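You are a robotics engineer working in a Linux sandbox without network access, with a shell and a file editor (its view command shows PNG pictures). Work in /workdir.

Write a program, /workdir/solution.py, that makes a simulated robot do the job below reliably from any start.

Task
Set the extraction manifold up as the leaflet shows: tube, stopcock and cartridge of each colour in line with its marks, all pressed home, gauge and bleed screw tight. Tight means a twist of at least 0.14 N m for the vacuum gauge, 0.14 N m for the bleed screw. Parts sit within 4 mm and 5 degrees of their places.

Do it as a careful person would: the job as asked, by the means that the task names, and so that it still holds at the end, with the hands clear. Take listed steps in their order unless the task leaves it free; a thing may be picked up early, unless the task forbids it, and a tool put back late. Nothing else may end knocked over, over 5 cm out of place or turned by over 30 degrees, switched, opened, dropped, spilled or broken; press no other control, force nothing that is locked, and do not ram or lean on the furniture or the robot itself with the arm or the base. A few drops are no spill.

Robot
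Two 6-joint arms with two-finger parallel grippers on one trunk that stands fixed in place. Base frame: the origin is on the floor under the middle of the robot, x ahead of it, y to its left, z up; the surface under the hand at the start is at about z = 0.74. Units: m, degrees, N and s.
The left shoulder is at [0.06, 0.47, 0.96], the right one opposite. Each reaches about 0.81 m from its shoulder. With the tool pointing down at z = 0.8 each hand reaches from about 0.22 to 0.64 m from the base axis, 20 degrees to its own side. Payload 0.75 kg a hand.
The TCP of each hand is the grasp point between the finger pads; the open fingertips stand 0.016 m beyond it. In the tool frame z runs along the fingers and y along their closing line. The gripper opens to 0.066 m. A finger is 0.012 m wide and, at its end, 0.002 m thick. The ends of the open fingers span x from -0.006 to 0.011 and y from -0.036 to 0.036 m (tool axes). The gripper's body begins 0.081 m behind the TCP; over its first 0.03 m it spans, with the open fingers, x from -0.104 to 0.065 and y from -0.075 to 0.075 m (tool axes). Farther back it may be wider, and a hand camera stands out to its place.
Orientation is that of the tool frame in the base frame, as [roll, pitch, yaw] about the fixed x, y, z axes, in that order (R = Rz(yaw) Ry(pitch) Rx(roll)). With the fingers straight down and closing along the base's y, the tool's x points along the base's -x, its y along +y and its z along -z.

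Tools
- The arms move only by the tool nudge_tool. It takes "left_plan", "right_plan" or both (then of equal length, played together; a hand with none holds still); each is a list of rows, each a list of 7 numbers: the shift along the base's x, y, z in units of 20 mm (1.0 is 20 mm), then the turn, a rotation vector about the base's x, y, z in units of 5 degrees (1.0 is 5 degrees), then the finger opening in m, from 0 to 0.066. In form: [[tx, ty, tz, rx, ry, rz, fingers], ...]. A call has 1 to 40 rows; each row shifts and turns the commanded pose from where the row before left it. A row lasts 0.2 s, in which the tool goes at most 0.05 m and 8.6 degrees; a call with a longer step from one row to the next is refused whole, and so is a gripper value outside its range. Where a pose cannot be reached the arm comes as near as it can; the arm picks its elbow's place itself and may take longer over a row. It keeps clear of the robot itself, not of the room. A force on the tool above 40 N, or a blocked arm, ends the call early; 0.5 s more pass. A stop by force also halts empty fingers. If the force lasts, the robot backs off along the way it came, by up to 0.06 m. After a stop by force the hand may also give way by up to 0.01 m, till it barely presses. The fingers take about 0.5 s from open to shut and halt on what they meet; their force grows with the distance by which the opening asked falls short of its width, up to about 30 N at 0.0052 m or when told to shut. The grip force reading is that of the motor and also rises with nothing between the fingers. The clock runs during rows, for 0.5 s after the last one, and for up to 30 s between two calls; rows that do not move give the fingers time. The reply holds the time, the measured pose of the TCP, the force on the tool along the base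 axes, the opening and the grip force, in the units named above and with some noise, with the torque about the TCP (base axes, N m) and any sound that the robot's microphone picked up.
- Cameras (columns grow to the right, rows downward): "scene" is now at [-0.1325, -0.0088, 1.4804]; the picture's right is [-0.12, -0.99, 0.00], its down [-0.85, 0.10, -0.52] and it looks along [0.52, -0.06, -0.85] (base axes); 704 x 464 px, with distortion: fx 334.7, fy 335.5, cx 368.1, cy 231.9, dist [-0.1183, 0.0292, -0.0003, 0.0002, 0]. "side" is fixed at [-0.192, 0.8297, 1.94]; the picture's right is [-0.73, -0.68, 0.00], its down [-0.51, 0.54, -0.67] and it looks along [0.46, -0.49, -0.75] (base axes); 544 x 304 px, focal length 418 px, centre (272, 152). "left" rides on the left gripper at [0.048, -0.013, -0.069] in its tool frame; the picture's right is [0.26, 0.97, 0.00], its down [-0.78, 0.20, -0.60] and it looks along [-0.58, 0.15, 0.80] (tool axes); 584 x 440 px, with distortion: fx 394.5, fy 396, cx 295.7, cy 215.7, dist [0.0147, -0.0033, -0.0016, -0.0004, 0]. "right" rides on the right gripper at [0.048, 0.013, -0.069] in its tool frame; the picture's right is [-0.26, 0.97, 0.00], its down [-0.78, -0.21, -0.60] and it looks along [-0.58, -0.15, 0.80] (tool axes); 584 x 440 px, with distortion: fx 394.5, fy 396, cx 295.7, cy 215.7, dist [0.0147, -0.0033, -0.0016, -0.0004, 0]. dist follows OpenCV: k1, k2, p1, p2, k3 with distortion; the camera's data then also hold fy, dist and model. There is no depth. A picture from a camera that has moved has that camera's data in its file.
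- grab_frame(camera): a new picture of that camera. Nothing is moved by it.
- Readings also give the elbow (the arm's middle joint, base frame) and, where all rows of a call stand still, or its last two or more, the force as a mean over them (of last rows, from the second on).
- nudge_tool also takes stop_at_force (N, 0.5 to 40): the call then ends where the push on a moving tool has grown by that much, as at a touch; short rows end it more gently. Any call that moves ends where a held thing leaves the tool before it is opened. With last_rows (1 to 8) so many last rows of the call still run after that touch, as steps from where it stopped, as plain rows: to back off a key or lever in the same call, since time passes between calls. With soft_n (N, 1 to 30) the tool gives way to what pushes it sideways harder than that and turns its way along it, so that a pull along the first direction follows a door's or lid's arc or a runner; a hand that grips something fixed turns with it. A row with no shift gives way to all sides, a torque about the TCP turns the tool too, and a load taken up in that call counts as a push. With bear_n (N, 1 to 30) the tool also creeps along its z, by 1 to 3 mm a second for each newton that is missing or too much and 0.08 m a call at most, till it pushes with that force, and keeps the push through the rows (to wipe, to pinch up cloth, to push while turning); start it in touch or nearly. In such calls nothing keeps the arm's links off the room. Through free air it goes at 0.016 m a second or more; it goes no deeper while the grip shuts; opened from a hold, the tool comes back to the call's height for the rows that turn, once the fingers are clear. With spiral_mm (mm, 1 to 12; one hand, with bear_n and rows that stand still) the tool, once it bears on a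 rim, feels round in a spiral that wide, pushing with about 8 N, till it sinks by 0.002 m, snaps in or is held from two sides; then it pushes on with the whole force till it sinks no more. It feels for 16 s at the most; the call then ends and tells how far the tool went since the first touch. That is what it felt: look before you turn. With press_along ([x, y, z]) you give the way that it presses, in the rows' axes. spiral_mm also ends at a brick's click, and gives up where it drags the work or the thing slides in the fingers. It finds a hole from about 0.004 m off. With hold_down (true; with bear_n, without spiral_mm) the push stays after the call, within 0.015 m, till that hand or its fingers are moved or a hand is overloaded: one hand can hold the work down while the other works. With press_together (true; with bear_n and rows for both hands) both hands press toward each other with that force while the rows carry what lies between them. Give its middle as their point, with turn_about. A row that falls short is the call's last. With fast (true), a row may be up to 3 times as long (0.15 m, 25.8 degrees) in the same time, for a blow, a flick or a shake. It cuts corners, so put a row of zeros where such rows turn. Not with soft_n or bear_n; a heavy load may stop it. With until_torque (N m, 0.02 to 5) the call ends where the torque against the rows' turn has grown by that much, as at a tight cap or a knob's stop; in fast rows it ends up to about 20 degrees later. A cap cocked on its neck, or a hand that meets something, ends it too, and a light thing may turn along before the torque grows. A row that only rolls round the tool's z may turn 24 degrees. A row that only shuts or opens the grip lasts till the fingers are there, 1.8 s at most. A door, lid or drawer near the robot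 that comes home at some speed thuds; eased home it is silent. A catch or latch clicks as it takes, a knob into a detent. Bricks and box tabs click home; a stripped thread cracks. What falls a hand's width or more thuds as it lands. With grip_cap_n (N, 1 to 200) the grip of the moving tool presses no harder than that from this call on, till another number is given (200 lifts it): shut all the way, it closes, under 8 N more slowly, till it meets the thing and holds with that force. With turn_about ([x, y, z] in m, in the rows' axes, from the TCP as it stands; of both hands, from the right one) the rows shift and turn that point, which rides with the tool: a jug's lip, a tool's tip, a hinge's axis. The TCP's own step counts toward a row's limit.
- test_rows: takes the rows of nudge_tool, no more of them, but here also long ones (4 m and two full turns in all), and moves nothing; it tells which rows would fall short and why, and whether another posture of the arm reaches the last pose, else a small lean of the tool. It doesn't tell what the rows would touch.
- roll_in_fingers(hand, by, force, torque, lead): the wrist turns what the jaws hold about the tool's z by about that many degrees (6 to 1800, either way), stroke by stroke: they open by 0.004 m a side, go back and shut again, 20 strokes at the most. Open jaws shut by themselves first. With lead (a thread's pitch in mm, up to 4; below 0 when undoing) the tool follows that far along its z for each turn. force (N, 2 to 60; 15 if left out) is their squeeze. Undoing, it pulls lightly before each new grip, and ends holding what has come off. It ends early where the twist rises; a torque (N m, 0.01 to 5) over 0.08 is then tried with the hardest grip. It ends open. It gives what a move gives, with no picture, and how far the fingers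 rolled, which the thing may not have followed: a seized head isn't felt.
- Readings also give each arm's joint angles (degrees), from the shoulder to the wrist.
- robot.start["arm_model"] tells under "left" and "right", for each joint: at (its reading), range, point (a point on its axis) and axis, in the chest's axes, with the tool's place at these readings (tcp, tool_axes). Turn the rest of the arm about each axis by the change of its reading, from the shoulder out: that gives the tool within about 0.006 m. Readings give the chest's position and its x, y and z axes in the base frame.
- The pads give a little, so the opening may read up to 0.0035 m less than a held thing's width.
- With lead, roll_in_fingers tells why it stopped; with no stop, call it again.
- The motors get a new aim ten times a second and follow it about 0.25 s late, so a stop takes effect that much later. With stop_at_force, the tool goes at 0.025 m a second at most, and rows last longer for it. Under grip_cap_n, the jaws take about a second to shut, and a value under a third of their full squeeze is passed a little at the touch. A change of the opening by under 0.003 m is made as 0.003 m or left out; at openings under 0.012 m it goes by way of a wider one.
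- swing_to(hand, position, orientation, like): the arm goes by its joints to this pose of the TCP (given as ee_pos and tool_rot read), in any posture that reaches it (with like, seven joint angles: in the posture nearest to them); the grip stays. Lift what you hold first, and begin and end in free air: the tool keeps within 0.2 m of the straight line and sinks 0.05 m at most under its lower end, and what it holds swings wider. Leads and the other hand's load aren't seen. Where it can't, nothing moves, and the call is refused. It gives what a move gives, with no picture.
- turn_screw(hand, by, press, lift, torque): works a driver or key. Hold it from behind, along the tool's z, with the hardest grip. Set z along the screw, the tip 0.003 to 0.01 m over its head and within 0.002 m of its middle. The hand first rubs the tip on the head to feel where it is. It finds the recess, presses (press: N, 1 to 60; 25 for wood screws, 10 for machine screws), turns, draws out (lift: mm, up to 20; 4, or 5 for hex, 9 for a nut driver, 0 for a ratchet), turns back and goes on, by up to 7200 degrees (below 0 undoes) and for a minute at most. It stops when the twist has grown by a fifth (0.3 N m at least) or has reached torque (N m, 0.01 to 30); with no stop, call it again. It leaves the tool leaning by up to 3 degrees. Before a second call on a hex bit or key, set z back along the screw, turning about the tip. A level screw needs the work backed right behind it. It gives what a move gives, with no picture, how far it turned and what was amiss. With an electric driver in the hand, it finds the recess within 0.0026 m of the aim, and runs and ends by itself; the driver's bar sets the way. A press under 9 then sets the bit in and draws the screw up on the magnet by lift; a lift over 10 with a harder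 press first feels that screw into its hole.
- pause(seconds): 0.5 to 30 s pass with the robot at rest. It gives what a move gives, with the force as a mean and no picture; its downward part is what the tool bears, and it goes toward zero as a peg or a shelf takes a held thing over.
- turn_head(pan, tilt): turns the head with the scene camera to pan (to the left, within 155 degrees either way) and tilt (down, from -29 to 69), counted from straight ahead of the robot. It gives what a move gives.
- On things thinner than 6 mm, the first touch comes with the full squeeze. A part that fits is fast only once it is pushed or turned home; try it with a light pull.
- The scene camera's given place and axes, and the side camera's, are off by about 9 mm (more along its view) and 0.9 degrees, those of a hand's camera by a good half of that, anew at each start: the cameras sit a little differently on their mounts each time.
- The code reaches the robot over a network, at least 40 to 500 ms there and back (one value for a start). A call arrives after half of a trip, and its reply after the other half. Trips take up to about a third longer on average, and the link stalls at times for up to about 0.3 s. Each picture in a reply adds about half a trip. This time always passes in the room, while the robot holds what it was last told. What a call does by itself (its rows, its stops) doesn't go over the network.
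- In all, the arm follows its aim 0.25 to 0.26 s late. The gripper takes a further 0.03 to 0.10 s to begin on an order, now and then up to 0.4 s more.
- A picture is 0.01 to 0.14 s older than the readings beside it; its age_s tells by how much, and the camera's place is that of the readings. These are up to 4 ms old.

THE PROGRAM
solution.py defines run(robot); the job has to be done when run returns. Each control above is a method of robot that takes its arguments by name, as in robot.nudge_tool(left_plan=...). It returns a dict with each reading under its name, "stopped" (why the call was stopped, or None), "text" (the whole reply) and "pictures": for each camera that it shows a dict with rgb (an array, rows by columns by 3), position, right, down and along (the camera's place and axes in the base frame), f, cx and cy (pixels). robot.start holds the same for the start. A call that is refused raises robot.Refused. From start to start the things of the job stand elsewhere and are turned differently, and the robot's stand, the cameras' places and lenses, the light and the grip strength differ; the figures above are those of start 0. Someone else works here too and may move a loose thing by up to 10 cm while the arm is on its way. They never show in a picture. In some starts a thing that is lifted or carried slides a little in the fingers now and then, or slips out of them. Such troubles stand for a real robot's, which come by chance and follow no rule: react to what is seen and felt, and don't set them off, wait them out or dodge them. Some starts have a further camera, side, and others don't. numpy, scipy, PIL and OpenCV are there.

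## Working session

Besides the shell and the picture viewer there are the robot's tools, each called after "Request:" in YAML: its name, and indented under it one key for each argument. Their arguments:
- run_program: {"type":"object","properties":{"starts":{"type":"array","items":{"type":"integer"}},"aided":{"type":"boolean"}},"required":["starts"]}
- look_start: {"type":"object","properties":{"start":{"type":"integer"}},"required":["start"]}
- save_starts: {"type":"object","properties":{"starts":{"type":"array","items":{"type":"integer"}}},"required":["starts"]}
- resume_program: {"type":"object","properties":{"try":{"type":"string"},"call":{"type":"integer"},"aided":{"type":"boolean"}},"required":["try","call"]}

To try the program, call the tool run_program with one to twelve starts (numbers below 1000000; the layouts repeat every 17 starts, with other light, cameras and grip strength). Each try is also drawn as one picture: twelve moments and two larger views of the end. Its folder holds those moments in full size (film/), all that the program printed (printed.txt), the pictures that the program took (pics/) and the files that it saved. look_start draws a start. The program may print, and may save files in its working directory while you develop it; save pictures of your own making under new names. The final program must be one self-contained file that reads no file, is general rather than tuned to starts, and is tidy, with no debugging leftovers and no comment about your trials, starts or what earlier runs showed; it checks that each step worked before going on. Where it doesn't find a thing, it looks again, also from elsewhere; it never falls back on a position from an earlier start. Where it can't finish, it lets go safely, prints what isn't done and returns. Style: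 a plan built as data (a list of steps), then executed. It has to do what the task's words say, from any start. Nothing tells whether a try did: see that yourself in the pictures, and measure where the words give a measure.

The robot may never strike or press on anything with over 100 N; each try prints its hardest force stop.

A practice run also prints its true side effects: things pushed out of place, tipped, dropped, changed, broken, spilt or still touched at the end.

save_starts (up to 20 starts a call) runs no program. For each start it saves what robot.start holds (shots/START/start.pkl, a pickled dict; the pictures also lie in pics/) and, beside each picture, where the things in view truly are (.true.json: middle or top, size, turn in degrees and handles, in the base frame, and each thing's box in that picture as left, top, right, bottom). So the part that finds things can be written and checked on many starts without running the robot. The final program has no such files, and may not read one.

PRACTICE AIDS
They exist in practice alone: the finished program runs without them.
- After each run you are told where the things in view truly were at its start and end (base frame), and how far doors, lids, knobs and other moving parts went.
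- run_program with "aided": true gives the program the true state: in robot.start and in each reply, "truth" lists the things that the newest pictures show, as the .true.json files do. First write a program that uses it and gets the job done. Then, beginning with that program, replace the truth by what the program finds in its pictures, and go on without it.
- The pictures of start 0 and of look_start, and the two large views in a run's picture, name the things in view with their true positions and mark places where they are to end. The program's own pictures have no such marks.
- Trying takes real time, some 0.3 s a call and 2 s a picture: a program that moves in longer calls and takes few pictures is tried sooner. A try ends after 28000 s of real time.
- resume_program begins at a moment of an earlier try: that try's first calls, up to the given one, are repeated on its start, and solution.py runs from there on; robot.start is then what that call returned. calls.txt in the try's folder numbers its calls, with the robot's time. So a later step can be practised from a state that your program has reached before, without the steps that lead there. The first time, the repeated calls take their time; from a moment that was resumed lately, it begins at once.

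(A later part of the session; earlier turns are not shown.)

```bash
cd /workdir/dev; cat p10_fitter.py
```

```text
# ----------------------------------------------------------------------------------------------
# Fetching and fitting
# ----------------------------------------------------------------------------------------------

# One way to do an errand: the thing's pose in its source's and its target's axes, and the tool's in its own.
Choice = namedtuple("Choice", "cost hand errand start seat grip")
# The forces (N) tried on a push fit: while it is held, and then with the fingertips on its top.
HELD_PRESSES, TOP_PRESSES = (10, 16, 21, 26), (22, 27, 32)
# How deep (mm) it must have entered before each of the former, and after the last.
DEPTHS = (0.7, 0.7, 2.5, 3, 3)
# Where a part is set down in search of its hole, one try after the other (mm ahead and to the left).
PECKS = ((0, 0), (-1.2, 0), (0, 1.2), (0, -1.2), (1.2, 0), (-1.8, 1.8), (-1.8, -1.8), (-2.8, 0))
# The twist (N m, beyond the wrist's friction) that ends a stroke, that is aimed at, and that will do.
SNUG, TIGHT, TIGHT_ENOUGH = 0.15, 0.24, 0.17
# The camera looks forward past the fingertips, so it sees more of what is below from a little way back.
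STEP_BACK = pose((20 * MM, 0, -5 * MM))


class Fitter(Hand):
    """A hand that takes things from their places and fits them."""

    choice, tried = None, ()

    def send(self, aims, **options):
        stopped = super().send(aims, **options)
        if self.load and not self.opening and not self.holds(HANDLING[self.choice.errand.kind].width):
            errand, self.load, self.choice = self.choice.errand, None, None
            log('AT', fmt(self.tool)); truth(errand.name)  #D
            self.bench.lose(errand.source, errand.part, self.tool[:3, 3])
            raise Trouble(f"the {errand.name} has slipped out of the fingers")
        return stopped

    def cost_at(self, tool, kind, rise=0.04, least=-np.inf):
        """What it costs to come down to a pose with the fingers open for a kind of thing; infinite if the
        arm cannot, or if the hand has less room than the least."""
        cost = max(self.strain(tool), self.strain(lift(rise) @ tool))
        for height in (0, 0.012, 0.025, 0.04):
            if np.isfinite(cost):
                gap = self.clearance([lift(height) @ tool], hand_points(HANDLING[kind].opening * MM))
                cost += 0.5 * ramp(gap, 6 * MM, -2 * MM) ** 2 if gap > least else np.inf
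        return cost

    def best_turn(self, errand, thing, place, grip, rise):
        """What it costs to hold the errand's thing at a place on another, and that place turned as is best."""
        if not errand.part and thing is errand.target:
            return max(self.strain(lift(height) @ thing.frame @ place @ grip) for height in (0, rise)), place
        directed, stowed = bool(HANDLING[errand.kind].headings), thing is errand.target and thing.is_rack
        options = []
        for angle in range(-180, 180, 15) if stowed or not directed else (0,):
            turned = place @ planar(0, 0, angle)
            cost = self.cost_at(thing.frame @ turned @ grip, errand.kind, rise, -MM if stowed else -np.inf)
            options.append((cost + directed * stowed * abs(angle) / 400, turned))
        return min(options, key=lambda option: option[0])

    def best_seat(self, errand, grip):
        return self.best_turn(errand, errand.target, errand.seat, grip, errand.entry + HOVER / 2)

    def choose(self, errand):
        """The best way for this hand to do an errand."""
        choices, start = [], errand.start
        with errand.source.lacking(errand.part):
            for grip, awkward in grips_for(errand.kind):
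                awkward += 0.08 * sum(np.allclose(grip, c.grip) for c in self.tried if c.errand.name == errand.name)
                fetch, turned = self.best_turn(errand, errand.source, start, grip, 0.04)
                fit, seat = self.best_seat(errand, grip)
                choices.append(Choice(awkward + fetch + fit, self, errand, turned, seat, grip))
        return min(choices, key=lambda choice: choice.cost)

    def approach(self, thing, goal, focus, heights, point):
        """Comes down toward the pose goal() by the given heights over it, with a look at the thing from each."""
        def vantage():
            return self.vantage(lift(heights[0]) @ goal(), apply(thing.frame, focus))

        self.travel(vantage()[0])
        self.look(thing, focus, first=True)
        self.line_up(thing, lambda: lift(heights[1]) @ goal(), focus, point, 4 * MM, vantage()[1])
        self.line_up(thing, lambda: lift(heights[2]) @ goal(), focus, point, 1.3 * MM)

    def line_up(self, thing, goal, focus, point, within, *way):
        """Moves and looks by turns until a point of the tool is where the pose goal() puts it."""
        for attempt in range(5):
            self.go(*way[attempt:], goal(), within=within, step=10 * MM, point=point)
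            self.look(thing, focus)
            if self.miss(goal(), point) < within * (1 + 0.3 * attempt):
                return
            if self.resting and attempt:
                break
        raise Trouble(f"the {self.side} hand does not get into line with the {thing.name}")

    def holds(self, width):
        return abs(self.width + 1.5 * MM - width * MM) < 3 * MM

    def close_on(self, name, width):
        opening = self.opening
        self.grip(0)
        if not self.holds(width):
            self.grip(opening)
            raise Trouble(f"the {name} is not between the fingers")

    def rise(self, height=0.05):
        self.go(self.within_reach(lift(height) @ self.tool), step=10 * MM, within=12 * MM)

    def lower(self, target):
        """Goes gently down to a pose that something may keep it from."""
        self.glide(target, step=5 * MM, free=False)

    def let_go(self, opening, height=0.05):
        self.grip(opening)
        self.load = self.choice = None
        self.rise(height)

    def fetch(self, choice):
        errand, source, handling = choice.errand, choice.errand.source, HANDLING[choice.errand.kind]
        focus = apply(choice.start @ choice.grip, PAD)
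        self.opening, self.tried = handling.opening * MM, (*self.tried, choice)
        self.approach(source, lambda: source.frame @ choice.start @ choice.grip, focus, (0.065, 0.035, 0), PAD)
        grip = inverse(self.tool) @ source.frame @ choice.start
        try:
            self.close_on(errand.name, handling.width)
        except Trouble:
            self.bench.lose(source, errand.part, self.tool[:3, 3])
            raise
        if errand.part:
            model = Model(part_solids(errand.part))
            del source.holds[errand.part]
        else:
            model, source.frame = source.model, None
        self.load, self.choice = Load(model, grip, grip), choice
        self.rise()
        self.regard_load(self.picture())

    def set_down(self, frame):
        """Sets the load down anyhow; it is a stray until it has been looked at."""
        errand = self.choice.errand
        log('SPOT', fmt(frame))  #D
        self.travel(lift(0.025) @ frame @ inverse(self.load.grip))
        self.regard_load(self.picture())
        self.lower(lift(-2 * MM) @ frame @ inverse(self.load.grip))
        self.ease()
        self.bench.lose(errand.source, errand.part, frame[:3, 3])
        self.let_go(HANDLING[errand.kind].opening * MM)

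    def put_back(self):
        """Gets rid of the load: a part goes back to where it was, the carrier or the lid to the side of the bench."""
        errand, start = self.choice.errand, self.choice.start
        if errand.source.is_rack:
            self.choice = self.choice._replace(errand=errand._replace(target=errand.source, seat=start))
            self.insert(errand.source, start)
        else:
            self.set_down(errand.source.frame if errand.part else free_spot(self.bench, self, inverse(self.load.grip)))

    def load_over(self, frame):
        """How high the load is over the given pose."""
        self.regard_load(self.picture())
        log('load', fmt(inverse(frame) @ self.tool @ self.load.grip), 'slid', fmt(self.choice.grip @ self.load.grip))  #D
        return (self.tool @ self.load.grip - frame)[2, 3]

    def insert(self, target, seat):
        """Lowers the part in the hand into its hole, makes it fast there as its kind needs, and leaves it."""
        errand, shift = self.choice.errand, PECKS[0]
        enter = self.snap_in if errand.kind in BANDS else self.thread_in
        if errand.kind == "tube" or target.is_rack:
            enter = self.slide_in
        mouth, heights = seat[:3, 3] + UP * errand.entry, errand.entry + np.array([HOVER, 15 * MM, 4 * MM])

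        def goal():
            tool = target.frame @ seat @ inverse(self.load.grip)
            return pose(apply(planar(0, 0, heading_of(tool)), np.r_[shift, 0] * MM)) @ tool

        self.approach(target, goal, mouth, heights, self.load.grip[:3, 3])
        self.snapped = False
        for shift in PECKS:
            if shift != PECKS[0]:
                self.line_up(target, lambda: lift(heights[2]) @ goal(), mouth, self.load.grip[:3, 3], 1.3 * MM)
            log('over', shift, fmt(inverse(target.frame @ seat) @ self.tool @ self.load.grip)); rel(target.name, errand.name)  #D
            if enter(errand, seat, goal()):
                break
        else:
            raise Trouble(f"the {errand.name} does not go into its hole")
        rel(target.name, errand.name)  #D
        target.holds[errand.part] = seat_of(errand.part, seat)
        self.let_go(HANDLING[errand.kind].opening * MM, 0.025)
        if self.check_part(target, errand.part) is None:
            self.travel(self.vantage(self.tool, apply(target.frame, mouth))[0])
            if self.check_part(target, errand.part) is None:
                self.bench.lose(target, errand.part, apply(target.frame, mouth))
                raise Trouble(f"the {errand.name} has not stayed in its place")
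        rel(target.name, errand.name)  #D
        if enter == self.snap_in and not self.snapped:
            self.press_top(target, errand.part)
        self.rise(0.025)

    def slide_in(self, errand, seat, goal):
        """Lowers a loose fit through its mouth and down to its seat; tells whether it got there."""
        for height, allowed in ((max(errand.entry - 12 * MM, 0), errand.entry - 4 * MM), (-1.5 * MM, 4.5 * MM)):
            self.lower(lift(height) @ goal)
            if self.load_over(errand.target.frame @ seat) > allowed:
                self.lower(lift(errand.entry + 5 * MM) @ goal)
                return False
        self.ease()
        return True

    def snap_in(self, errand, seat, goal):
        """Sets a push fit on its hole; if it enters, presses it upright, harder and harder until it snaps home.
        Tells whether it has entered."""
        target = errand.target
        self.push(lift(errand.entry - 2 * MM) @ goal, 5)
        for force, depth in zip(HELD_PRESSES + (0,), DEPTHS):
            if self.snapped:
                break
            self.glance(target, seat[:3, 3] + UP * errand.entry)
            height = (self.tool @ self.load.grip - target.frame @ seat)[2, 3]
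            log('load', fmt(inverse(target.frame @ seat) @ self.tool @ self.load.grip), 'slid', fmt(self.choice.grip @ self.load.grip)); rel(target.name, errand.name)  #D
            if height > errand.entry - depth * MM and not self.tug(target, seat):
                return False
            if force:
                self.push(lift(height) @ target.frame @ seat @ inverse(self.load.grip), force)
                log('PUSH', force, self.snapped)  #D
        self.ease()
        return True

    def thread_in(self, errand, seat, goal):
        """Sets a screw on its hole and gives it a short turn; tells whether the thread has caught."""
        self.lower(lift(-3 * MM) @ goal)
        self.load_over(errand.target.frame @ seat)  #D
        axis = pose((errand.target.frame @ seat)[:3, 3])
        self.lower(axis @ planar(0, 0, -25) @ inverse(axis) @ lift(-3 * MM) @ goal)
        caught = self.tug(errand.target, seat)
        if caught:
            self.ease()
        return caught

    def tug(self, target, seat):
        """Pulls the part up out of its hole. If its target comes along instead, it sets both down again and
        returns True."""
        before = self.tool
        for height in (10 * MM, 15 * MM, 20 * MM):
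            self.lower(lift(height) @ before)
            picture, risen = self.picture(), (self.tool - before)[2, 3]
            self.regard_load(picture)
            fit = Fit(picture, target.model, self.scene(target.model), lift(risen / 2) @ target.frame,
                      (1, 1, 5, 1.3, 1.3, 0.5), seat[:3, 3], (24, 8, 4))
            log('TUG', 'risen %.1f lid %.1f' % (risen * 1e3, risen * 500 + fit.change[2] * 1e3), fmt(inverse(fit.frame @ seat) @ self.tool @ self.load.grip))  #D
            if risen / 2 + fit.change[2] > max(2 * MM, risen / 3):
                break
            if (self.tool @ self.load.grip - fit.frame @ seat)[2, 3] > self.choice.errand.entry + 2 * MM:
                return False
        self.push(before, 5)
        return True

    def press_top(self, lid, part):
        """Presses a push fit that stands in its hole home with the tips of the shut fingers."""
        top = apply(lid.seat(part), UP * Model(part_solids(part)).corners[:, 2].max())
        tilt = 180 - lean_of(self.tool)
        tips = np.array([3.5 + min(tilt, 5), 0, 16]) * MM
        rotation = self.tool[:3, :3]

        def goal():
            return pose(apply(lid.frame, top), rotation) @ pose(-tips)

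        self.go(lift(0.015) @ goal(), step=10 * MM, within=4 * MM)
        self.grip(0)
        for force in TOP_PRESSES:
            self.line_up(lid, lambda: lift(5 * MM) @ goal(), top, tips, 1.3 * MM)
            self.push(goal(), force)
            log('TOP', force, self.snapped, (self.tool - goal())[:3, 3].round(4) * 1e3)  #D
            if self.snapped:
                break
        self.rise(0.015)
        self.grip(HANDLING[part.kind].opening * MM)
        if not self.snapped:
            raise Trouble(f"the {part.colour} {part.kind} does not snap home")

    def check_part(self, thing, part):
        """How a part stands to its seat; None if it is not seen there."""
        seat = thing.seat(part)
        with thing.lacking(part):
            picture = self.glance(thing, seat[:3, 3]).matches.picture
            fit = Fit(picture, Model(part_solids(part)), self.scene(None), thing.frame @ seat, (1, 1, 4, 2, 2, 8),
                      searches=(24, 10, 6, 4))
        log('CHECK', part.kind, fmt(inverse(thing.frame @ seat) @ fit.frame), 's%.2f' % fit.support)  #D
        return inverse(thing.frame @ seat) @ fit.frame if fit.support > 0.35 else None

    def tighten(self, lid, part):
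        """Turns a screw that stands in its thread, stroke by stroke, until it is tight."""
        handling, x = HANDLING[part.kind], lid.holds[part][0]
        heading = self.bearing(apply(lid.frame, (x * MM, 0, 0))) + 80 - yaw_of(lid.frame)
        grip = tool_pose(UP * (handling.height + 5) * MM, heading)

        def goal():
            return lid.frame @ lid.seat(part) @ grip

        self.opening, frictions, nips = handling.opening * MM, [], 0
        self.approach(lid, goal, apply(lid.seat(part), UP * 0.03), (0.06, 0.03, 0), PAD)
        for _ in range(24):
            self.close_on(part.kind, handling.width)
            stopped, twist = self.roll(range(4, 161, 4), force=2, until_torque=SNUG)
            friction = np.median(frictions or [0.06])
            log('STROKE %.2f' % twist, 'z%.1f' % lid.holds[part][1], bool(stopped))  #D
            if stopped or twist > friction + SNUG:
                tight = self.nip(friction) > TIGHT_ENOUGH
            else:
                tight, frictions = False, frictions + [twist]
            self.grip(handling.opening * MM)
            self.go(goal(), within=2.5 * MM)
            off = self.check_part(lid, part)
            if off is not None:
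                lid.holds[part] = (x, lid.holds[part][1] + 0.7 * off[2, 3] / MM)
            if tight and lid.holds[part][1] < THREAD_END + 2.5:
                lid.holds[part] = (x, THREAD_END)
                return self.rise()
            nips += tight
            if nips > 2:
                break
            if self.miss(goal()) > 1.7 * MM:
                self.go(goal(), within=1.7 * MM)
        raise Trouble(f"the {part.kind} does not come tight in its seat")

    def nip(self, friction):
        """Turns on in small steps; returns the twist that the screw has taken."""
        twists = [self.roll([3] * 3)[1] - friction]
        while len(twists) < 9 and np.mean(twists[-2:]) < TIGHT or len(twists) < 2:
            twists.append(self.roll([3] * 3)[1] - friction)
        log('NIP', np.round(twists, 2), 'friction %.2f' % friction)  #D
        return np.mean(twists[-2:])

    def limb(self, tool):
        """Points along the gripper and the forearm."""
        body, wrist = apply(tool, [-UP * 0.09, -UP * self.linkage.hand])
        return np.vstack([np.linspace(body, wrist, 4), np.linspace(wrist, self.linkage.shoulder + UP * 0.25, 8)])

    def viewpoints(self, thing, height, distances, shunned=None):
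        """Poses from which all of a thing shows, the best first; they keep away from the shunned points."""
        place, rated = thing.frame[:3, 3] + UP * height, []
        for swing, tilt, distance in product(range(-60, 61, 20), (30, 20, 10), distances):
            heading = self.bearing(place) + swing
            view = self.view(place, heading, tilt, distance)
            cost = self.strain(view) + abs(swing) / 250 - tilt / 100 + distance
            cost += 0.4 * np.cos(np.radians(heading - yaw_of(thing.frame))) ** 2
            if shunned is not None and cdist(self.limb(view), shunned).min() < 0.25:
                continue
            if np.isfinite(cost):
                rated.append((cost, heading, view))
        while rated:
            _, heading, view = min(rated, key=lambda rating: rating[0])
            rated = [rating for rating in rated if abs(rating[1] - heading) > 1]
            yield view

    def seek(self, thing, manner=FIRST_LOOK):
        """Where a thing is, from a view of all of it."""
        if not self.load:
            self.opening = WIDEST
        for view in islice(self.viewpoints(thing, 0.04, (0.3, 0.34)), 3):
            self.travel(view, within=10 * MM)
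            fit = self.find(self.picture(), thing, manner=manner)
            if fit:
                return fit.frame
        raise Lost(thing)

    def inspect(self, thing):
        self.settle(thing, self.seek(thing))

    def overlooks(self, place, distance, swings):
        """Poses from which a place shows from one side after the other."""
        for swing in swings:
            rated = []
            for tilt in (-15, 0, 15, 30):
                view = self.view(place, self.bearing(place) + swing, tilt, distance)
                while self.clearance([view], hand_points(WIDEST)) < 0.04:
                    view = lift(0.01) @ view
                rated.append((self.strain(view) + abs(tilt - 15) / 100, view))
            cost, view = min(rated, key=lambda rating: rating[0])
            if np.isfinite(cost):
                yield view

    def surplus(self, place):
        """What shows from here beyond the map, which is first brought up to date round a place."""
        picture = self.picture()
        for thing in self.bench.things:
            if thing is thing.stack[-1] and thing is not self.bench.leaflet and np.linalg.norm(thing.frame[:3, 3] - place) < 0.2:
                fit = Fit(picture, thing.model, self.scene(thing.model), thing.frame, **FIRST_LOOK)
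                if sound(fit):
                    thing.move_to(fit.frame)
        return Surplus(picture, self.scene(None), self.bench)

    def watch(self, holder, tank, earlier):
        """From where it is, sees how the other hand's load stands to the tank, and places the tank on the
        map by that. Returns where it sees the tank, which it may have seen from here before, or None."""
        picture, (model, grip, _) = self.picture(), holder.load
        grasp, rim = fingers(holder.width), UP * TANK_RIM * MM
        load = Fit(picture, model, self.scene(None) + [(grasp, holder.tool)], holder.tool @ grip,
                   (5, 5, 5, 1.5, 1.5, 2), inverse(grip)[:3, 3], (20, 8, 4))
        if not sound(load):
            return None
        others = [(model, load.frame), (grasp, load.frame @ inverse(grip))]
        fit = earlier is not None and Fit(picture, tank.model, self.scene(tank.model) + others, earlier, pivot=rim, **NEXT_LOOK)
        if not (fit and sound(fit)):
            fit = self.find(picture, tank, rim, FIRST_LOOK, others)
        if fit: log('link', (load.change[:3] * 1e3).round(1), 'rel', fmt(inverse(fit.frame) @ load.frame)); rel('tank', holder.choice.errand.kind)  #D
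        if fit and holder.settle(tank, holder.tool @ grip @ inverse(load.frame) @ fit.frame, rim) > MOVED:
            raise Moved("the tank has moved")
        return fit and fit.frame

    def shift_tank(self, tank, wall, frames):
        """Takes the open tank by a wall and carries it, just off the bench, through the frames."""
        frames = [tank.frame] + frames[1:]
        grips = [held_at((wall.x, wall.y, WALL_HEIGHT), wall.heading, tilt) for tilt in np.linspace(0, wall.tilt, 5)]
        grip = min(grips, key=lambda grip: 0.1 * (1 + grip[2, 2]) / 0.25 + max(
            stretch_cost(self.stretch(lift(0.02) @ frame @ grip)) for frame in frames))
        self.opening = 26 * MM
        self.travel(self.within_reach(lift(0.06) @ tank.frame @ grip @ STEP_BACK))
        marker = tank.stack[-1]
        fit = Fit(self.picture(), marker.model, self.scene(marker.model), marker.frame, **FIRST_LOOK)
        if fit.support < 0.5 or self.settle(marker, fit.frame) > MOVED:
            raise Lost(marker)
        self.go(lift(0.025) @ tank.frame @ grip, step=10 * MM, within=3 * MM)
        self.go(tank.frame @ grip, step=10 * MM)
        self.close_on("tank's wall", 6.5)
        if self.glide(*[lift(0.02) @ frame @ grip for frame in frames], step=10 * MM, free=False):
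            reached = self.tool @ inverse(grip)
            frames.append(planar(*reached[:2, 3], yaw_of(reached), BENCH))
        self.lower(frames[-1] @ grip)
        self.ease()
        tank.move_to(self.tool @ inverse(grip))
        self.let_go(22 * MM)
        self.inspect(tank.stack[-1])
        log('goal', fmt(frames[-1]), 'tank', fmt(tank.frame)); truth('tank')  #D
```

```bash
cd /workdir/dev; cat p11_crew.py p9_plan.py
```

```text
# ----------------------------------------------------------------------------------------------
# The job
# ----------------------------------------------------------------------------------------------

PHASES = (("carrier",), ("tube",), ("lid", "gauge", "bleed screw", "stopcock", "cartridge"))
# How the carrier and the lid are threaded into the tank, one corner first and then along its walls: how far
# that corner keeps from the end and from the side and how high it is over the rim (mm), then roll and pitch.
THREADING = ((8, 5, 12, 12, 3.5), (8, 5, -8, 12, 3.5), (-6, 5, -8, 12, 3.5), (-5, 5, -8, 12, 0),
             (-4, -2, -8, 12, 0), (-3, -1, -10, 0, 0), (0, 0, -18, 0, 0))
CARRIER_DROP = 20 * MM
CRAMPED = 2.5


def threading(ends, sides):
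    """The poses of the carrier or lid on its way in, about the pose in which it meets the rim."""
    corner = np.array([132.5 * ends, 31.5 * sides, 0]) * MM
    return [pose(corner + np.array([-ends * x, -sides * y, z]) * MM,
                 turn(np.radians([-sides * roll, ends * pitch, 0]))) @ pose(-corner) for x, y, z, roll, pitch in THREADING]


class Crew:
    """Both hands, of which one works while the other is parked."""

    def __init__(self, robot):
        self.robot, self.bench = robot, Bench(robot)
        self.hands = [Fitter(robot, side, self.bench) for side in ("left", "right")]
        self.aside, self.swings = [], (-15, 75, -35, 35, -75, 15)

    def other(self, hand):
        return self.hands[1 - self.hands.index(hand)]

    @property
    def holder(self):
        return next((hand for hand in self.hands if hand.load), None)

    def engage(self, hand):
        self.other(hand).park()
        return hand

    def nearest(self, thing):
        return min(self.hands, key=lambda hand: hand.distance(thing.frame))

    def park(self):
        for hand in self.hands:
            hand.park()

    def find_things(self):
        bench = self.bench
        self.park()
        self.robot.turn_head(pan=0, tilt=45)
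        bench.survey()
        survey = Survey(bench, self.hands)
        sides = {thing: self.nearest(thing) for thing in (bench.lid, bench.carrier, *bench.racks)}
        for hand in map(self.engage, self.hands):
            for thing in [thing for thing, nearest in sides.items() if nearest is hand]:
                if thing.is_rack:
                    survey.read(hand, thing)
                else:
                    survey.record(hand, thing, hand.seek(thing, ROUGH_LOOK))
            racks = [rack for rack in bench.racks if self.nearest(rack) is hand and rack not in sides]
            survey.circle(hand, min(racks or [bench.carrier, bench.lid], key=lambda thing: hand.distance(thing.frame)))
            with suppress(Lost):
                survey.record(hand, bench.tank, hand.seek(bench.tank))
        for t in bench.things: log(t.name, fmt(t.frame))  #D

    def bring_tank(self, kind):
        """Moves the tank to where the hands reach it for a kind of errand, and for as many as can be after it.
        The carrier or the lid is set aside if it is badly in the way."""
        bench, tank, first = self.bench, self.bench.tank, [kind in phase for phase in PHASES].index(True)
        for _ in range(8):
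            errands, stations = errands_for(bench), Stations(bench, self.hands)
            phases = [[errand for kind in phase for errand in errands[kind]] for phase in PHASES[first:]]
            move = stations.next_move(phases)
            loose = [t for t in (bench.carrier, bench.lid) if t not in tank.stack + self.aside]
            if loose and move.cost > CRAMPED:
                cost, _, thing = min((stations.next_move(phases, t).cost, abs(t.frame[1, 3]), t) for t in loose)
                if cost <= move.cost - 1:
                    self.set_aside(thing)
                    continue
            if not np.isfinite(move.cost):
                raise Trouble("there is no way to bring the tank within reach")
            if move.turned:
                tank.frame = tank.frame @ planar(0, 0, 180)
            if not move.hand:
                return
            log('MOVE', move.hand.side, tuple(move.wall), fmt(move.frames[0]), fmt(move.frames[-1]))  #D
            self.engage(move.hand).shift_tank(tank, move.wall, move.frames)
        raise Trouble("the tank does not get to where the hands reach it")

    def set_aside(self, thing):
        log('ASIDE', thing.name)  #D
        choice = self.choose([Errand(thing.name, thing, None, thing, np.eye(4))])
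        self.engage(choice.hand).fetch(choice)
        self.aside.append(thing)
        choice.hand.put_back()
        self.retrieve()

    def choose(self, errands):
        """The next of the errands, which is the one for the farthest seat, and the best way to do it."""
        shoulder = self.nearest(errands[0].source).linkage.shoulder
        errand = max(errands, key=lambda e: np.linalg.norm((e.target.frame @ e.seat)[:3, 3] - shoulder))
        return min((hand.choose(errand) for hand in self.hands), key=lambda choice: choice.cost)

    def fit(self, kind):
        """Fetches and fits all things of a kind."""
        while True:
            checkpoint(self)  #D
            self.retrieve()
            holder = self.holder
            if not holder:
                errands = errands_for(self.bench)[kind]
                if not errands:
                    return
                choice = self.choose(errands)
                if not np.isfinite(choice.cost):
                    self.bring_tank(kind)
                    choice = self.choose(errands)
                log('=====', choice.errand.name, choice.hand.side, 'cost %.2f' % choice.cost, 'tilt %.0f' % (180 - lean_of(choice.grip)), 'head %.0f' % heading_of(choice.grip), 'turns %.0f %.0f' % (yaw_of(choice.start), yaw_of(choice.seat)))  #D
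                if not np.isfinite(choice.cost):
                    raise Trouble(f"no hand reaches both the {choice.errand.name} and its seat")
                holder = self.engage(choice.hand)
                holder.fetch(choice)
            self.deliver(holder)

    def deliver(self, holder):
        errand = self.engage(holder).choice.errand
        if not errand.target:
            return holder.set_down(errand.seat)
        cost, seat = holder.best_seat(errand, holder.choice.grip)
        if not np.isfinite(cost):
            holder.put_back()
        elif errand.part:
            holder.insert(errand.target, seat)
        else:
            self.put_in_tank(holder, self.other(holder))

    def put_in_tank(self, holder, watcher):
        """One hand threads the carrier or the lid into the tank, which it hides from that hand's camera.
        The other hand watches."""
        errand = holder.choice.errand
        thing, tank = errand.source, errand.target

        def at(change):
            return tank.frame @ lift(errand.entry) @ errand.seat @ change @ inverse(holder.load.grip)

        def watch(earlier):
            holder.regard_load(holder.picture())
            seen = None if watcher.parked else watcher.watch(holder, tank, earlier)
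            while seen is None:
                view = next(views, None)
                if view is None:
                    raise Lost(tank)
                watcher.travel(view, within=10 * MM)
                seen = watcher.watch(holder, tank, None)
            return seen

        way = min((threading(*corner) for corner in product((1, -1), repeat=2)), key=lambda way: holder.stretch(at(way[0])))
        views = watcher.viewpoints(tank, 0.09, (0.36, 0.4, 0.45), np.vstack([holder.limb(at(step)) for step in way]))
        watcher.opening = WIDEST
        holder.travel(holder.within_reach(at(lift(0.04))))
        seen = watch(None)
        holder.go(at(lift(0.015) @ way[0]), step=15 * MM, within=4 * MM)
        seen = watch(seen)
        holder.go(at(way[0]), step=8 * MM, within=2 * MM)
        holder.glide(*map(at, way[1:]), step=4 * MM, free=False)
        holder.regard_load(holder.picture())
        watcher.watch(holder, tank, seen)
        drop = CARRIER_DROP if thing is self.bench.carrier else 0
        holder.lower(at(lift(drop - errand.entry)))
        if holder.load_over(tank.frame @ errand.seat) > 1.5 * drop + 8 * MM or lean_of(holder.tool @ holder.load.grip) > 4:
            raise Trouble(f"the {thing.name} does not go into the tank")
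        if not drop:
            holder.push(holder.tool, 12)
            holder.ease()
        thing.frame = tank.frame @ errand.seat
        tank.carry(thing)
        holder.let_go(holder.width + 6 * MM)
        holder.look(thing, first=True)
        rel('tank', thing.name)  #D

    def screw_in(self, part):
        lid = self.bench.lid
        self.fit(part.kind)
        place = tool_pose(apply(lid.frame @ lid.seat(part), UP * 0.03), 0)
        self.engage(min(self.hands, key=lambda hand: hand.stretch(place))).tighten(lid, part)

    def search(self):
        """Looks for the stray round its last place and then farther off, until two views agree on how it lies."""
        bench, views = self.bench, []
        places = np.array(list(product(np.arange(0.28, 0.74, 0.15), np.arange(-0.6, 0.61, 0.15), [BENCH])))
        places = sorted(places[bench.well_inside(places)], key=lambda place: np.linalg.norm(place - bench.last_seen))
        bench.stray.frame, self.swings = None, np.roll(self.swings, 2)
        for index, (x, y, _) in enumerate([bench.last_seen] * 2 + places):
            place = np.array([x, y, BENCH + 0.04])
            hand = sorted(self.hands, key=lambda hand: hand.distance(pose(place)))[int(index == 1)]
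            if hand.distance(pose(place)) > 0.72:
                continue
            self.engage(hand).opening = WIDEST
            for view in islice(hand.overlooks(place, 0.27 if bench.stray.holds else 0.38, self.swings), 2 if index else 3):
                hand.travel(view, within=10 * MM)
                views.append(hand.surplus(place))
                for earlier in views[-2:-5:-1]:
                    frame = make_out(bench, [earlier, views[-1]])
                    if frame is not None:
                        log('FOUND', bench.stray.name, fmt(frame), 'lean %.0f' % lean_of(frame), 'centre', apply(frame, bench.stray.model.corners.mean(0))); truth(bench.stray.name)  #D
                        return frame
        raise Hopeless(f"the {bench.stray.name} is nowhere on the bench")

    def retrieve(self):
        """Finds the stray, if there is one, and brings a small part back to its rack."""
        bench = self.bench
        for _ in range(6):
            if bench.stray and not self.holder:
                bench.take_in(self.search())
            if not bench.stray:
                return
            checkpoint(self)  #D
            if not self.holder:
                choice = rescue(bench, self.hands)
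                log('RESCUE', choice.hand.side, 'cost %.2f' % choice.cost, 'to', choice.errand.target and choice.errand.target.name, fmt(choice.seat), 'grip', fmt(choice.grip), 'tool', fmt(bench.stray.frame @ choice.grip), 'leans %.0f %.0f' % (180 - lean_of(bench.stray.frame @ choice.grip), 180 - lean_of(choice.grip)))  #D
                self.engage(choice.hand).fetch(choice)
            errand = self.holder.choice.errand
            self.deliver(self.holder)
            if errand.target:
                bench.lose(errand.target, errand.part, (errand.target.frame @ errand.seat)[:3, 3])
        raise Hopeless(f"the {bench.stray.name} cannot be brought back to its rack")

    def recover(self, trouble):
        """Gets the hands clear after some trouble, and finds again what was lost."""
        for hand in self.hands:
            if not hand.parked and hand.tool[2, 3] < BENCH + 0.25:
                hand.rise()
        if isinstance(trouble, Lost) and trouble.thing is not self.bench.stray:
            thing = trouble.thing.stack[-1]
            self.park()
            self.bench.locate(thing)
            free = [hand for hand in self.hands if not hand.load or hand.choice.errand.part]
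            self.engage(min(free, key=lambda hand: hand.distance(thing.frame))).inspect(thing)
        self.retrieve()


PLAN = [
    ("find the things", Crew.find_things),
    ("bring the tank within reach for the carrier", Crew.bring_tank, "carrier"),
    ("set the carrier into the tank", Crew.fit, "carrier"),
    ("bring the tank within reach for the tubes", Crew.bring_tank, "tube"),
    ("put the tubes into the carrier", Crew.fit, "tube"),
    ("bring the tank within reach for the lid and its parts", Crew.bring_tank, "lid"),
    ("put the lid on", Crew.fit, "lid"),
    ("screw the gauge in", Crew.screw_in, GAUGE),
    ("screw the bleed screw in", Crew.screw_in, BLEED),
    ("press the stopcocks home", Crew.fit, "stopcock"),
    ("press the cartridges home", Crew.fit, "cartridge"),
    ("take the hands away", Crew.park),
]
# ----------------------------------------------------------------------------------------------
# Choosing grasps, and where the tank should stand
# ----------------------------------------------------------------------------------------------

# How high a thing is taken, how wide it is there and how far the fingers open for it (mm); from which
# sides (None if it is round) and with what tilts; how high over its seat it meets the mouth (mm).
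Handling = namedtuple("Handling", "height width opening headings tilts entry")
HANDLING = {
    "carrier": Handling(54, 38, 56, (0, 180), (0, 8, 16, 24, -8, -16, -24), 89),
    "tube": Handling(67, 16, 25, None, (0, 8, 16, 24), 48),
    "lid": Handling(51, 26, 44, (0, 180), (0, 10, 20, 30, -10, -20, -30), 27),
    "gauge": Handling(30, 40, 54, None, (0, 10, 20, 30, 40, 48), 1.5),
    "bleed screw": Handling(26, 25.4, 40, None, (0, 10, 20, 30, 40, 48), 1.5),
    "stopcock": Handling(29, 12, 23, (90, 78, 102, 65, 115, -90, -65, -115), (0, 10, 20, 28, 35, 42), 8),
    "cartridge": Handling(58, 15.6, 26, None, (0, 10, 20, 28, 35, 42, 49, 56), 8),
}
HOVER = 30 * MM
# How much further than usual the pads go past a stopcock's axis, to keep off its handle.
OFF_HANDLE = 2.5 * MM
# Where the open tank may be taken by a wall: x, y, heading, the most tilt, and what a metre of way costs there.
Wall = namedtuple("Wall", "x y heading tilt price")
LONG_WALLS = [Wall(x * way, y, 90 - 90 * way, 40 if x == -100 else 28, 1 + abs(x) / 25)
              for x in (-100, -55, 0, 55, 100) for y in (-36, 36) for way in (1, -1)]
END_WALLS = [Wall(x, 0, heading, 40, 7) for x in (-137, 137) for heading in (90, -90)]
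# The tank as it is when each kind of part is fetched: boxes of some length, width and height (mm).
CLOSED_TANK = (300, 78, 112), (272, 36, 146)
TANK_BULK = {"tube": [(280, 78, TANK_RIM)], "gauge": CLOSED_TANK[:1], "bleed screw": CLOSED_TANK, "stopcock": CLOSED_TANK,
             "cartridge": (*CLOSED_TANK, (156, 20, 211))}
WALL_HEIGHT, REGRASP = 88, 0.3
# What a plan costs, whether it takes the tank the other way round, and its first move, if it has one.
Move = namedtuple("Move", "cost turned hand wall frames")


def held_at(point, heading, tilt):
    """The tool's pose when its pads hold the point (mm)."""
    return tool_pose(np.array(point) * MM, heading, tilt) @ pose(-PAD)


def grips_for(kind):
    """The tool's poses in a thing's axes, each with a cost for being awkward."""
    handling = HANDLING[kind]
    for heading in handling.headings or (0,):
        for tilt in handling.tilts:
            grip, awkward = held_at((0, 0, handling.height), heading, tilt), 0.15 * (tilt / 40) ** 2 + 0.05 * (tilt < 0)
            awkward += ramp(tilt, 35, 60) ** 2
            if kind == "stopcock":
                awkward += abs(wrap(heading - 90)) / 1000
                if heading > 0:
                    grip = pose(apply(planar(0, 0, heading), (OFF_HANDLE, 0, 0))) @ grip
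            yield grip, awkward


class Stands:
    """Places and directions that a thing may have on the bench, as arrays that broadcast."""

    def __init__(self, x, y, yaw, limit=STRETCH):
        self.x, self.y, self.yaw, self.limit = x, y, yaw, limit

    @classmethod
    def at(cls, frame):
        return cls(*frame[:2, 3], yaw_of(frame))

    def place(self, point):
        cos, sin = np.cos(np.radians(self.yaw)), np.sin(np.radians(self.yaw))
        return self.x + cos * point[0] - sin * point[1], self.y + sin * point[0] + cos * point[1]

    def strain(self, hand, seat, grip, is_round=False, most_roll=150):
        """What it costs the hand to hold a thing at that seat of each stand; infinite if it cannot."""
        wrist = grip @ pose(-UP * hand.linkage.hand)
        x, y, z = hand.linkage.shoulder
        xs, ys = self.place((seat if is_round else seat @ wrist)[:3, 3])
        away = np.hypot(xs - x, ys - y) + is_round * wrist[0, 3]
        stretch = np.hypot(away, BENCH + (seat @ wrist)[2, 3] - z) / (hand.linkage.upper + hand.linkage.fore)
        roll = 0 if is_round else wrap(np.degrees(np.arctan2(ys - y, xs - x)) - self.yaw - heading_of(seat @ grip))
        return np.where((stretch < self.limit) & (np.abs(roll) < most_roll), stretch_cost(stretch), np.inf)

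    def apart(self, tool, points, size):
        """How far a hand's points are from a box (mm) at each stand, at least."""
        points, half, gap = apply(tool, points), np.array(size) * MM / 2, -np.inf
        points = points[points[:, 2] < BENCH + 2 * half[2] + 8 * MM]
        for angle in (self.yaw, self.yaw + 90, heading_of(tool), heading_of(tool) + 90):
            cos, sin, skew = np.cos(np.radians(angle)), np.sin(np.radians(angle)), np.radians(angle - self.yaw)
            along = np.multiply.outer(cos, points[:, 0]) + np.multiply.outer(sin, points[:, 1])
            middle, spread = cos * self.x + sin * self.y, half[0] * np.abs(np.cos(skew)) + half[1] * np.abs(np.sin(skew))
            gap = np.maximum(gap, np.maximum(along.min(-1) - middle, middle - along.max(-1)) - spread)
        return gap

    def room(self, free):
        """How far the tank at each stand is from the nearest place on the map that is not free."""
        distances = cv2.distanceTransform(np.pad(free, 1), cv2.DIST_L2, 5)[1:-1, 1:-1]
        distances = (distances - cv2.distanceTransform(1 - free, cv2.DIST_L2, 5)) * MAP_CELL
        least = np.inf
        for point in product(np.linspace(-0.14, 0.14, 13), (-0.039, 0, 0.039)):
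            cells = [np.rint((v - corner) / MAP_CELL).astype(int).clip(0, count - 1)
                     for v, corner, count in zip(self.place(point), MAP_CENTRE - MAP_REACH, free.shape)]
            least = np.minimum(least, distances[cells[0], cells[1]])
        return least


def footprints(things, margin=0.0):
    """The cells of the map that the things stand on."""
    covered = np.zeros(np.rint(2 * MAP_REACH / MAP_CELL).astype(int), np.uint8)
    for thing in things:
        cells = (apply(thing.frame, thing.outline(margin))[:, :2] - MAP_CENTRE + MAP_REACH) / MAP_CELL
        cv2.fillConvexPoly(covered, np.rint(cells[:, ::-1] * 16).astype(np.int32), 1, shift=4)
    return covered


def free_spot(bench, hand, grip):
    """A place at the side of the bench where a hand can set the carrier or the lid down."""
    xs, ys = np.arange(0.2, 0.62, 0.02), np.sign(hand.linkage.shoulder[1]) * np.arange(0.1, 0.66, 0.02)
    yaws = np.arange(0, 360, 15)
    stands = Stands(xs[:, None], ys, yaws[:, None, None], STRETCH - 0.04)
    room = stands.room(bench.ground & ~footprints(bench.things))
    inner = np.minimum(*[np.abs(stands.place((x, 0))[1]) for x in (-0.15, 0.15)])
    costs = stands.strain(hand, lift(0.04), grip, most_roll=100) + np.where(room > 0.025, 0.1 * np.abs(ys), np.inf)
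    costs = costs + 0.3 * ramp(room, 0.07, 0.025) ** 2 + ramp(inner, 0.24, 0)
    if not np.isfinite(costs.min()):
        raise Trouble("there is no free place on the bench")
    k, i, j = np.unravel_index(costs.argmin(), costs.shape)
    return planar(xs[i], ys[j], yaws[k], BENCH)


class Errand(namedtuple("Errand", "kind source part target seat")):
    """A thing or a part of one (then source is its rack) that goes to a seat, given in the target's axes."""

    @property
    def name(self):
        return f"{self.part.colour} {self.kind}" if self.kind in BANDS else self.kind

    @property
    def start(self):
        """Where it is, in its source's axes."""
        return self.source.seat(self.part) if self.part else np.eye(4)

    @property
    def entry(self):
        """How high over its seat it meets the mouth."""
        return self.target.size[2] * MM - self.seat[2, 3] if self.target.is_rack else HANDLING[self.kind].entry * MM

    def effort(self, hands, stands):
        """What the errand costs, at best, with the tank at each stand."""
        handling, best = HANDLING[self.kind], np.inf
        is_round, over = handling.headings is None, lift(self.entry + HOVER + STACKING[self.target.name]) @ self.seat
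        start, points = self.source.frame @ self.start, hand_points(handling.opening * MM)
        for hand, (grip, awkward) in product(hands, grips_for(self.kind)):
            fetch = np.inf
            for swing in (-90, -45, 0, 45, 90) if is_round else (0,):
                tool = (planar(*start[:2, 3], hand.bearing(start[:3, 3]) + swing, start[2, 3]) if is_round else start) @ grip
                cost = max(hand.strain(tool), hand.strain(lift(0.04) @ tool))
                if np.isfinite(cost):
                    for size in TANK_BULK.get(self.kind, ()):
                        cost = cost + 2 * ramp(stands.apart(tool, points, size), 0.02, -0.03) ** 2
                    fetch = np.minimum(fetch, cost)
            if np.isfinite(fetch).any():
                best = np.minimum(best, fetch + awkward + stands.strain(hand, over, grip, is_round))
        if self.part in (GAUGE, BLEED):
            upright = held_at((0, 0, handling.height), 0, 0)
            best = best + np.minimum(*[2 * stands.strain(hand, over, upright, True) for hand in hands])
        return best


class Stations:
    """Plans the moves of the open tank, on a grid of stands that has its present one in it."""

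    def __init__(self, bench, hands):
        self.bench, self.hands, self.efforts = bench, hands, {}
        (x, y), yaw = bench.tank.frame[:2, 3], yaw_of(bench.tank.frame)
        xs, ys = [v + 0.02 * np.arange(min(round((low - v) / 0.02), 0), max(round((high - v) / 0.02), 0) + 1)
                  for v, low, high in ((x, 0.26, 0.62), (y, -0.24, 0.24))]
        self.shape = (36, len(xs), len(ys))
        self.here = [np.ravel_multi_index((k, np.abs(xs - x).argmin(), np.abs(ys - y).argmin()), self.shape)
                     for k in (0, 18)]
        limit = np.full(self.shape, STRETCH - 0.02)
        limit.flat[self.here] = STRETCH
        self.stands = Stands(xs[:, None], ys, yaw + 10.0 * np.arange(36)[:, None, None], limit)

    def frame(self, index):
        k, i, j = np.unravel_index(index, self.shape)
        return planar(self.stands.x[i, 0], self.stands.y[j], self.stands.yaw[k, 0, 0], BENCH)

    def next_move(self, phases, aside=None):
        """The first move of the best plan for phases, which are lists of errands, with one thing out of the way."""
        bench, costs = self.bench, 0.0
        for index in reversed(range(len(phases))):
            gone = [aside] + [errand.source for phase in phases[:index] for errand in phase if not errand.part]
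            obstacles = [t for t in bench.things if t not in bench.tank.stack + gone]
            room = self.stands.room(bench.ground & ~footprints(obstacles) | footprints([bench.tank]))
            empty = bench.carrier not in bench.tank.stack + gone[1:]
            costs = costs + 0.3 * ramp(room, 0.02, -0.01) ** 2 + self._cost(phases[index])
            costs, leads, holds = self._spread(costs, room, LONG_WALLS + END_WALLS * empty)
        here = min(self.here[:1 + empty], key=lambda node: costs.flat[node])
        log('COST %.2f' % costs.flat[here])  #D
        node, count, frames = leads[here], costs.size, []
        hand, wall = holds[node // count - 1] if node >= count else (None, None)
        while node >= count:
            frames.append(self.frame(node % count))
            node = leads[node]
        return Move(costs.flat[here], here != self.here[0], hand, wall, frames)

    def _cost(self, errands):
        """The cost of a phase at each stand, by the hardest errand of each kind."""
        for errand in errands:
            if errand.name not in self.efforts:
                self.efforts[errand.name] = np.broadcast_to(errand.effort(self.hands, self.stands), self.shape)
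        return sum(np.max([self.efforts[errand.name] for errand in errands if errand.kind == kind], 0)
                   for kind in {errand.kind for errand in errands})

    def _spread(self, goal_costs, room, walls):
        """The least cost from each stand on, by way of holds on the tank's walls and the moves they allow.
        Nodes are the stands, first with no hold and then with each; leads gives the next node on the way."""
        count, cells = goal_costs.size, np.arange(goal_costs.size).reshape(self.shape)
        toll = np.where(room > -0.015, 1 + 60 * ramp(room, 0.025, -0.015) ** 3, np.inf)
        holds, edges = [], []
        for hand, wall in product(self.hands, walls):
            grip = held_at((wall.x, wall.y, WALL_HEIGHT + 15), wall.heading, wall.tilt)
            strain = self.stands.strain(hand, np.eye(4), grip, most_roll=115)
            rate = (toll * (wall.price + 3 * strain)).ravel()
            holds.append((hand, wall))
            first, able = len(holds) * count, np.flatnonzero(np.isfinite(rate))
            edges += [(able + first, able, REGRASP + strain.flat[able]), (able, able + first, np.full(len(able), 1e-6))]
            for step in ((1, 0, 0), (0, 1, 0), (0, 0, 1), (0, 1, 1), (0, 1, -1)):
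                others = np.roll(np.pad(cells, ((0, 0), (1, 1), (1, 1)), constant_values=-1), step, (0, 1, 2))
                others = others[:, 1:-1, 1:-1].ravel()[able]
                joined = (others >= 0) & np.isfinite(rate[others])
                ends = able[joined], others[joined]
                weights = 0.01 * np.linalg.norm(step) * (rate[ends[0]] + rate[ends[1]])
                edges += [(ends[0] + first, ends[1] + first, weights), (ends[1] + first, ends[0] + first, weights)]
        goal, goals = (len(holds) + 1) * count, np.flatnonzero(np.isfinite(goal_costs))
        edges.append((np.full(len(goals), goal), goals, goal_costs.flat[goals] + 1e-6))
        sources, targets, weights = map(np.concatenate, zip(*edges))
        costs, leads = dijkstra(csr_matrix((weights, (sources, targets)), (goal + 1, goal + 1)), indices=goal,
                                return_predecessors=True)
        return costs[:count].reshape(self.shape), np.where(leads == goal, -1, leads), holds


def errands_for(bench):
    """For each kind of thing, the errands that are still to be done."""
    errands = {kind: [] for kind in HANDLING}
    for thing in (bench.carrier, bench.lid):
        if thing not in bench.tank.stack:
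            errands[thing.name].append(Errand(thing.name, thing, None, bench.tank, lift(STACKING[thing.name])))
    for rack in bench.racks:
        for part in rack.holds:
            target = bench.carrier if part.kind == "tube" else bench.lid
            errands[part.kind].append(Errand(part.kind, rack, part, target, seat_for(part)))
    return errands
```

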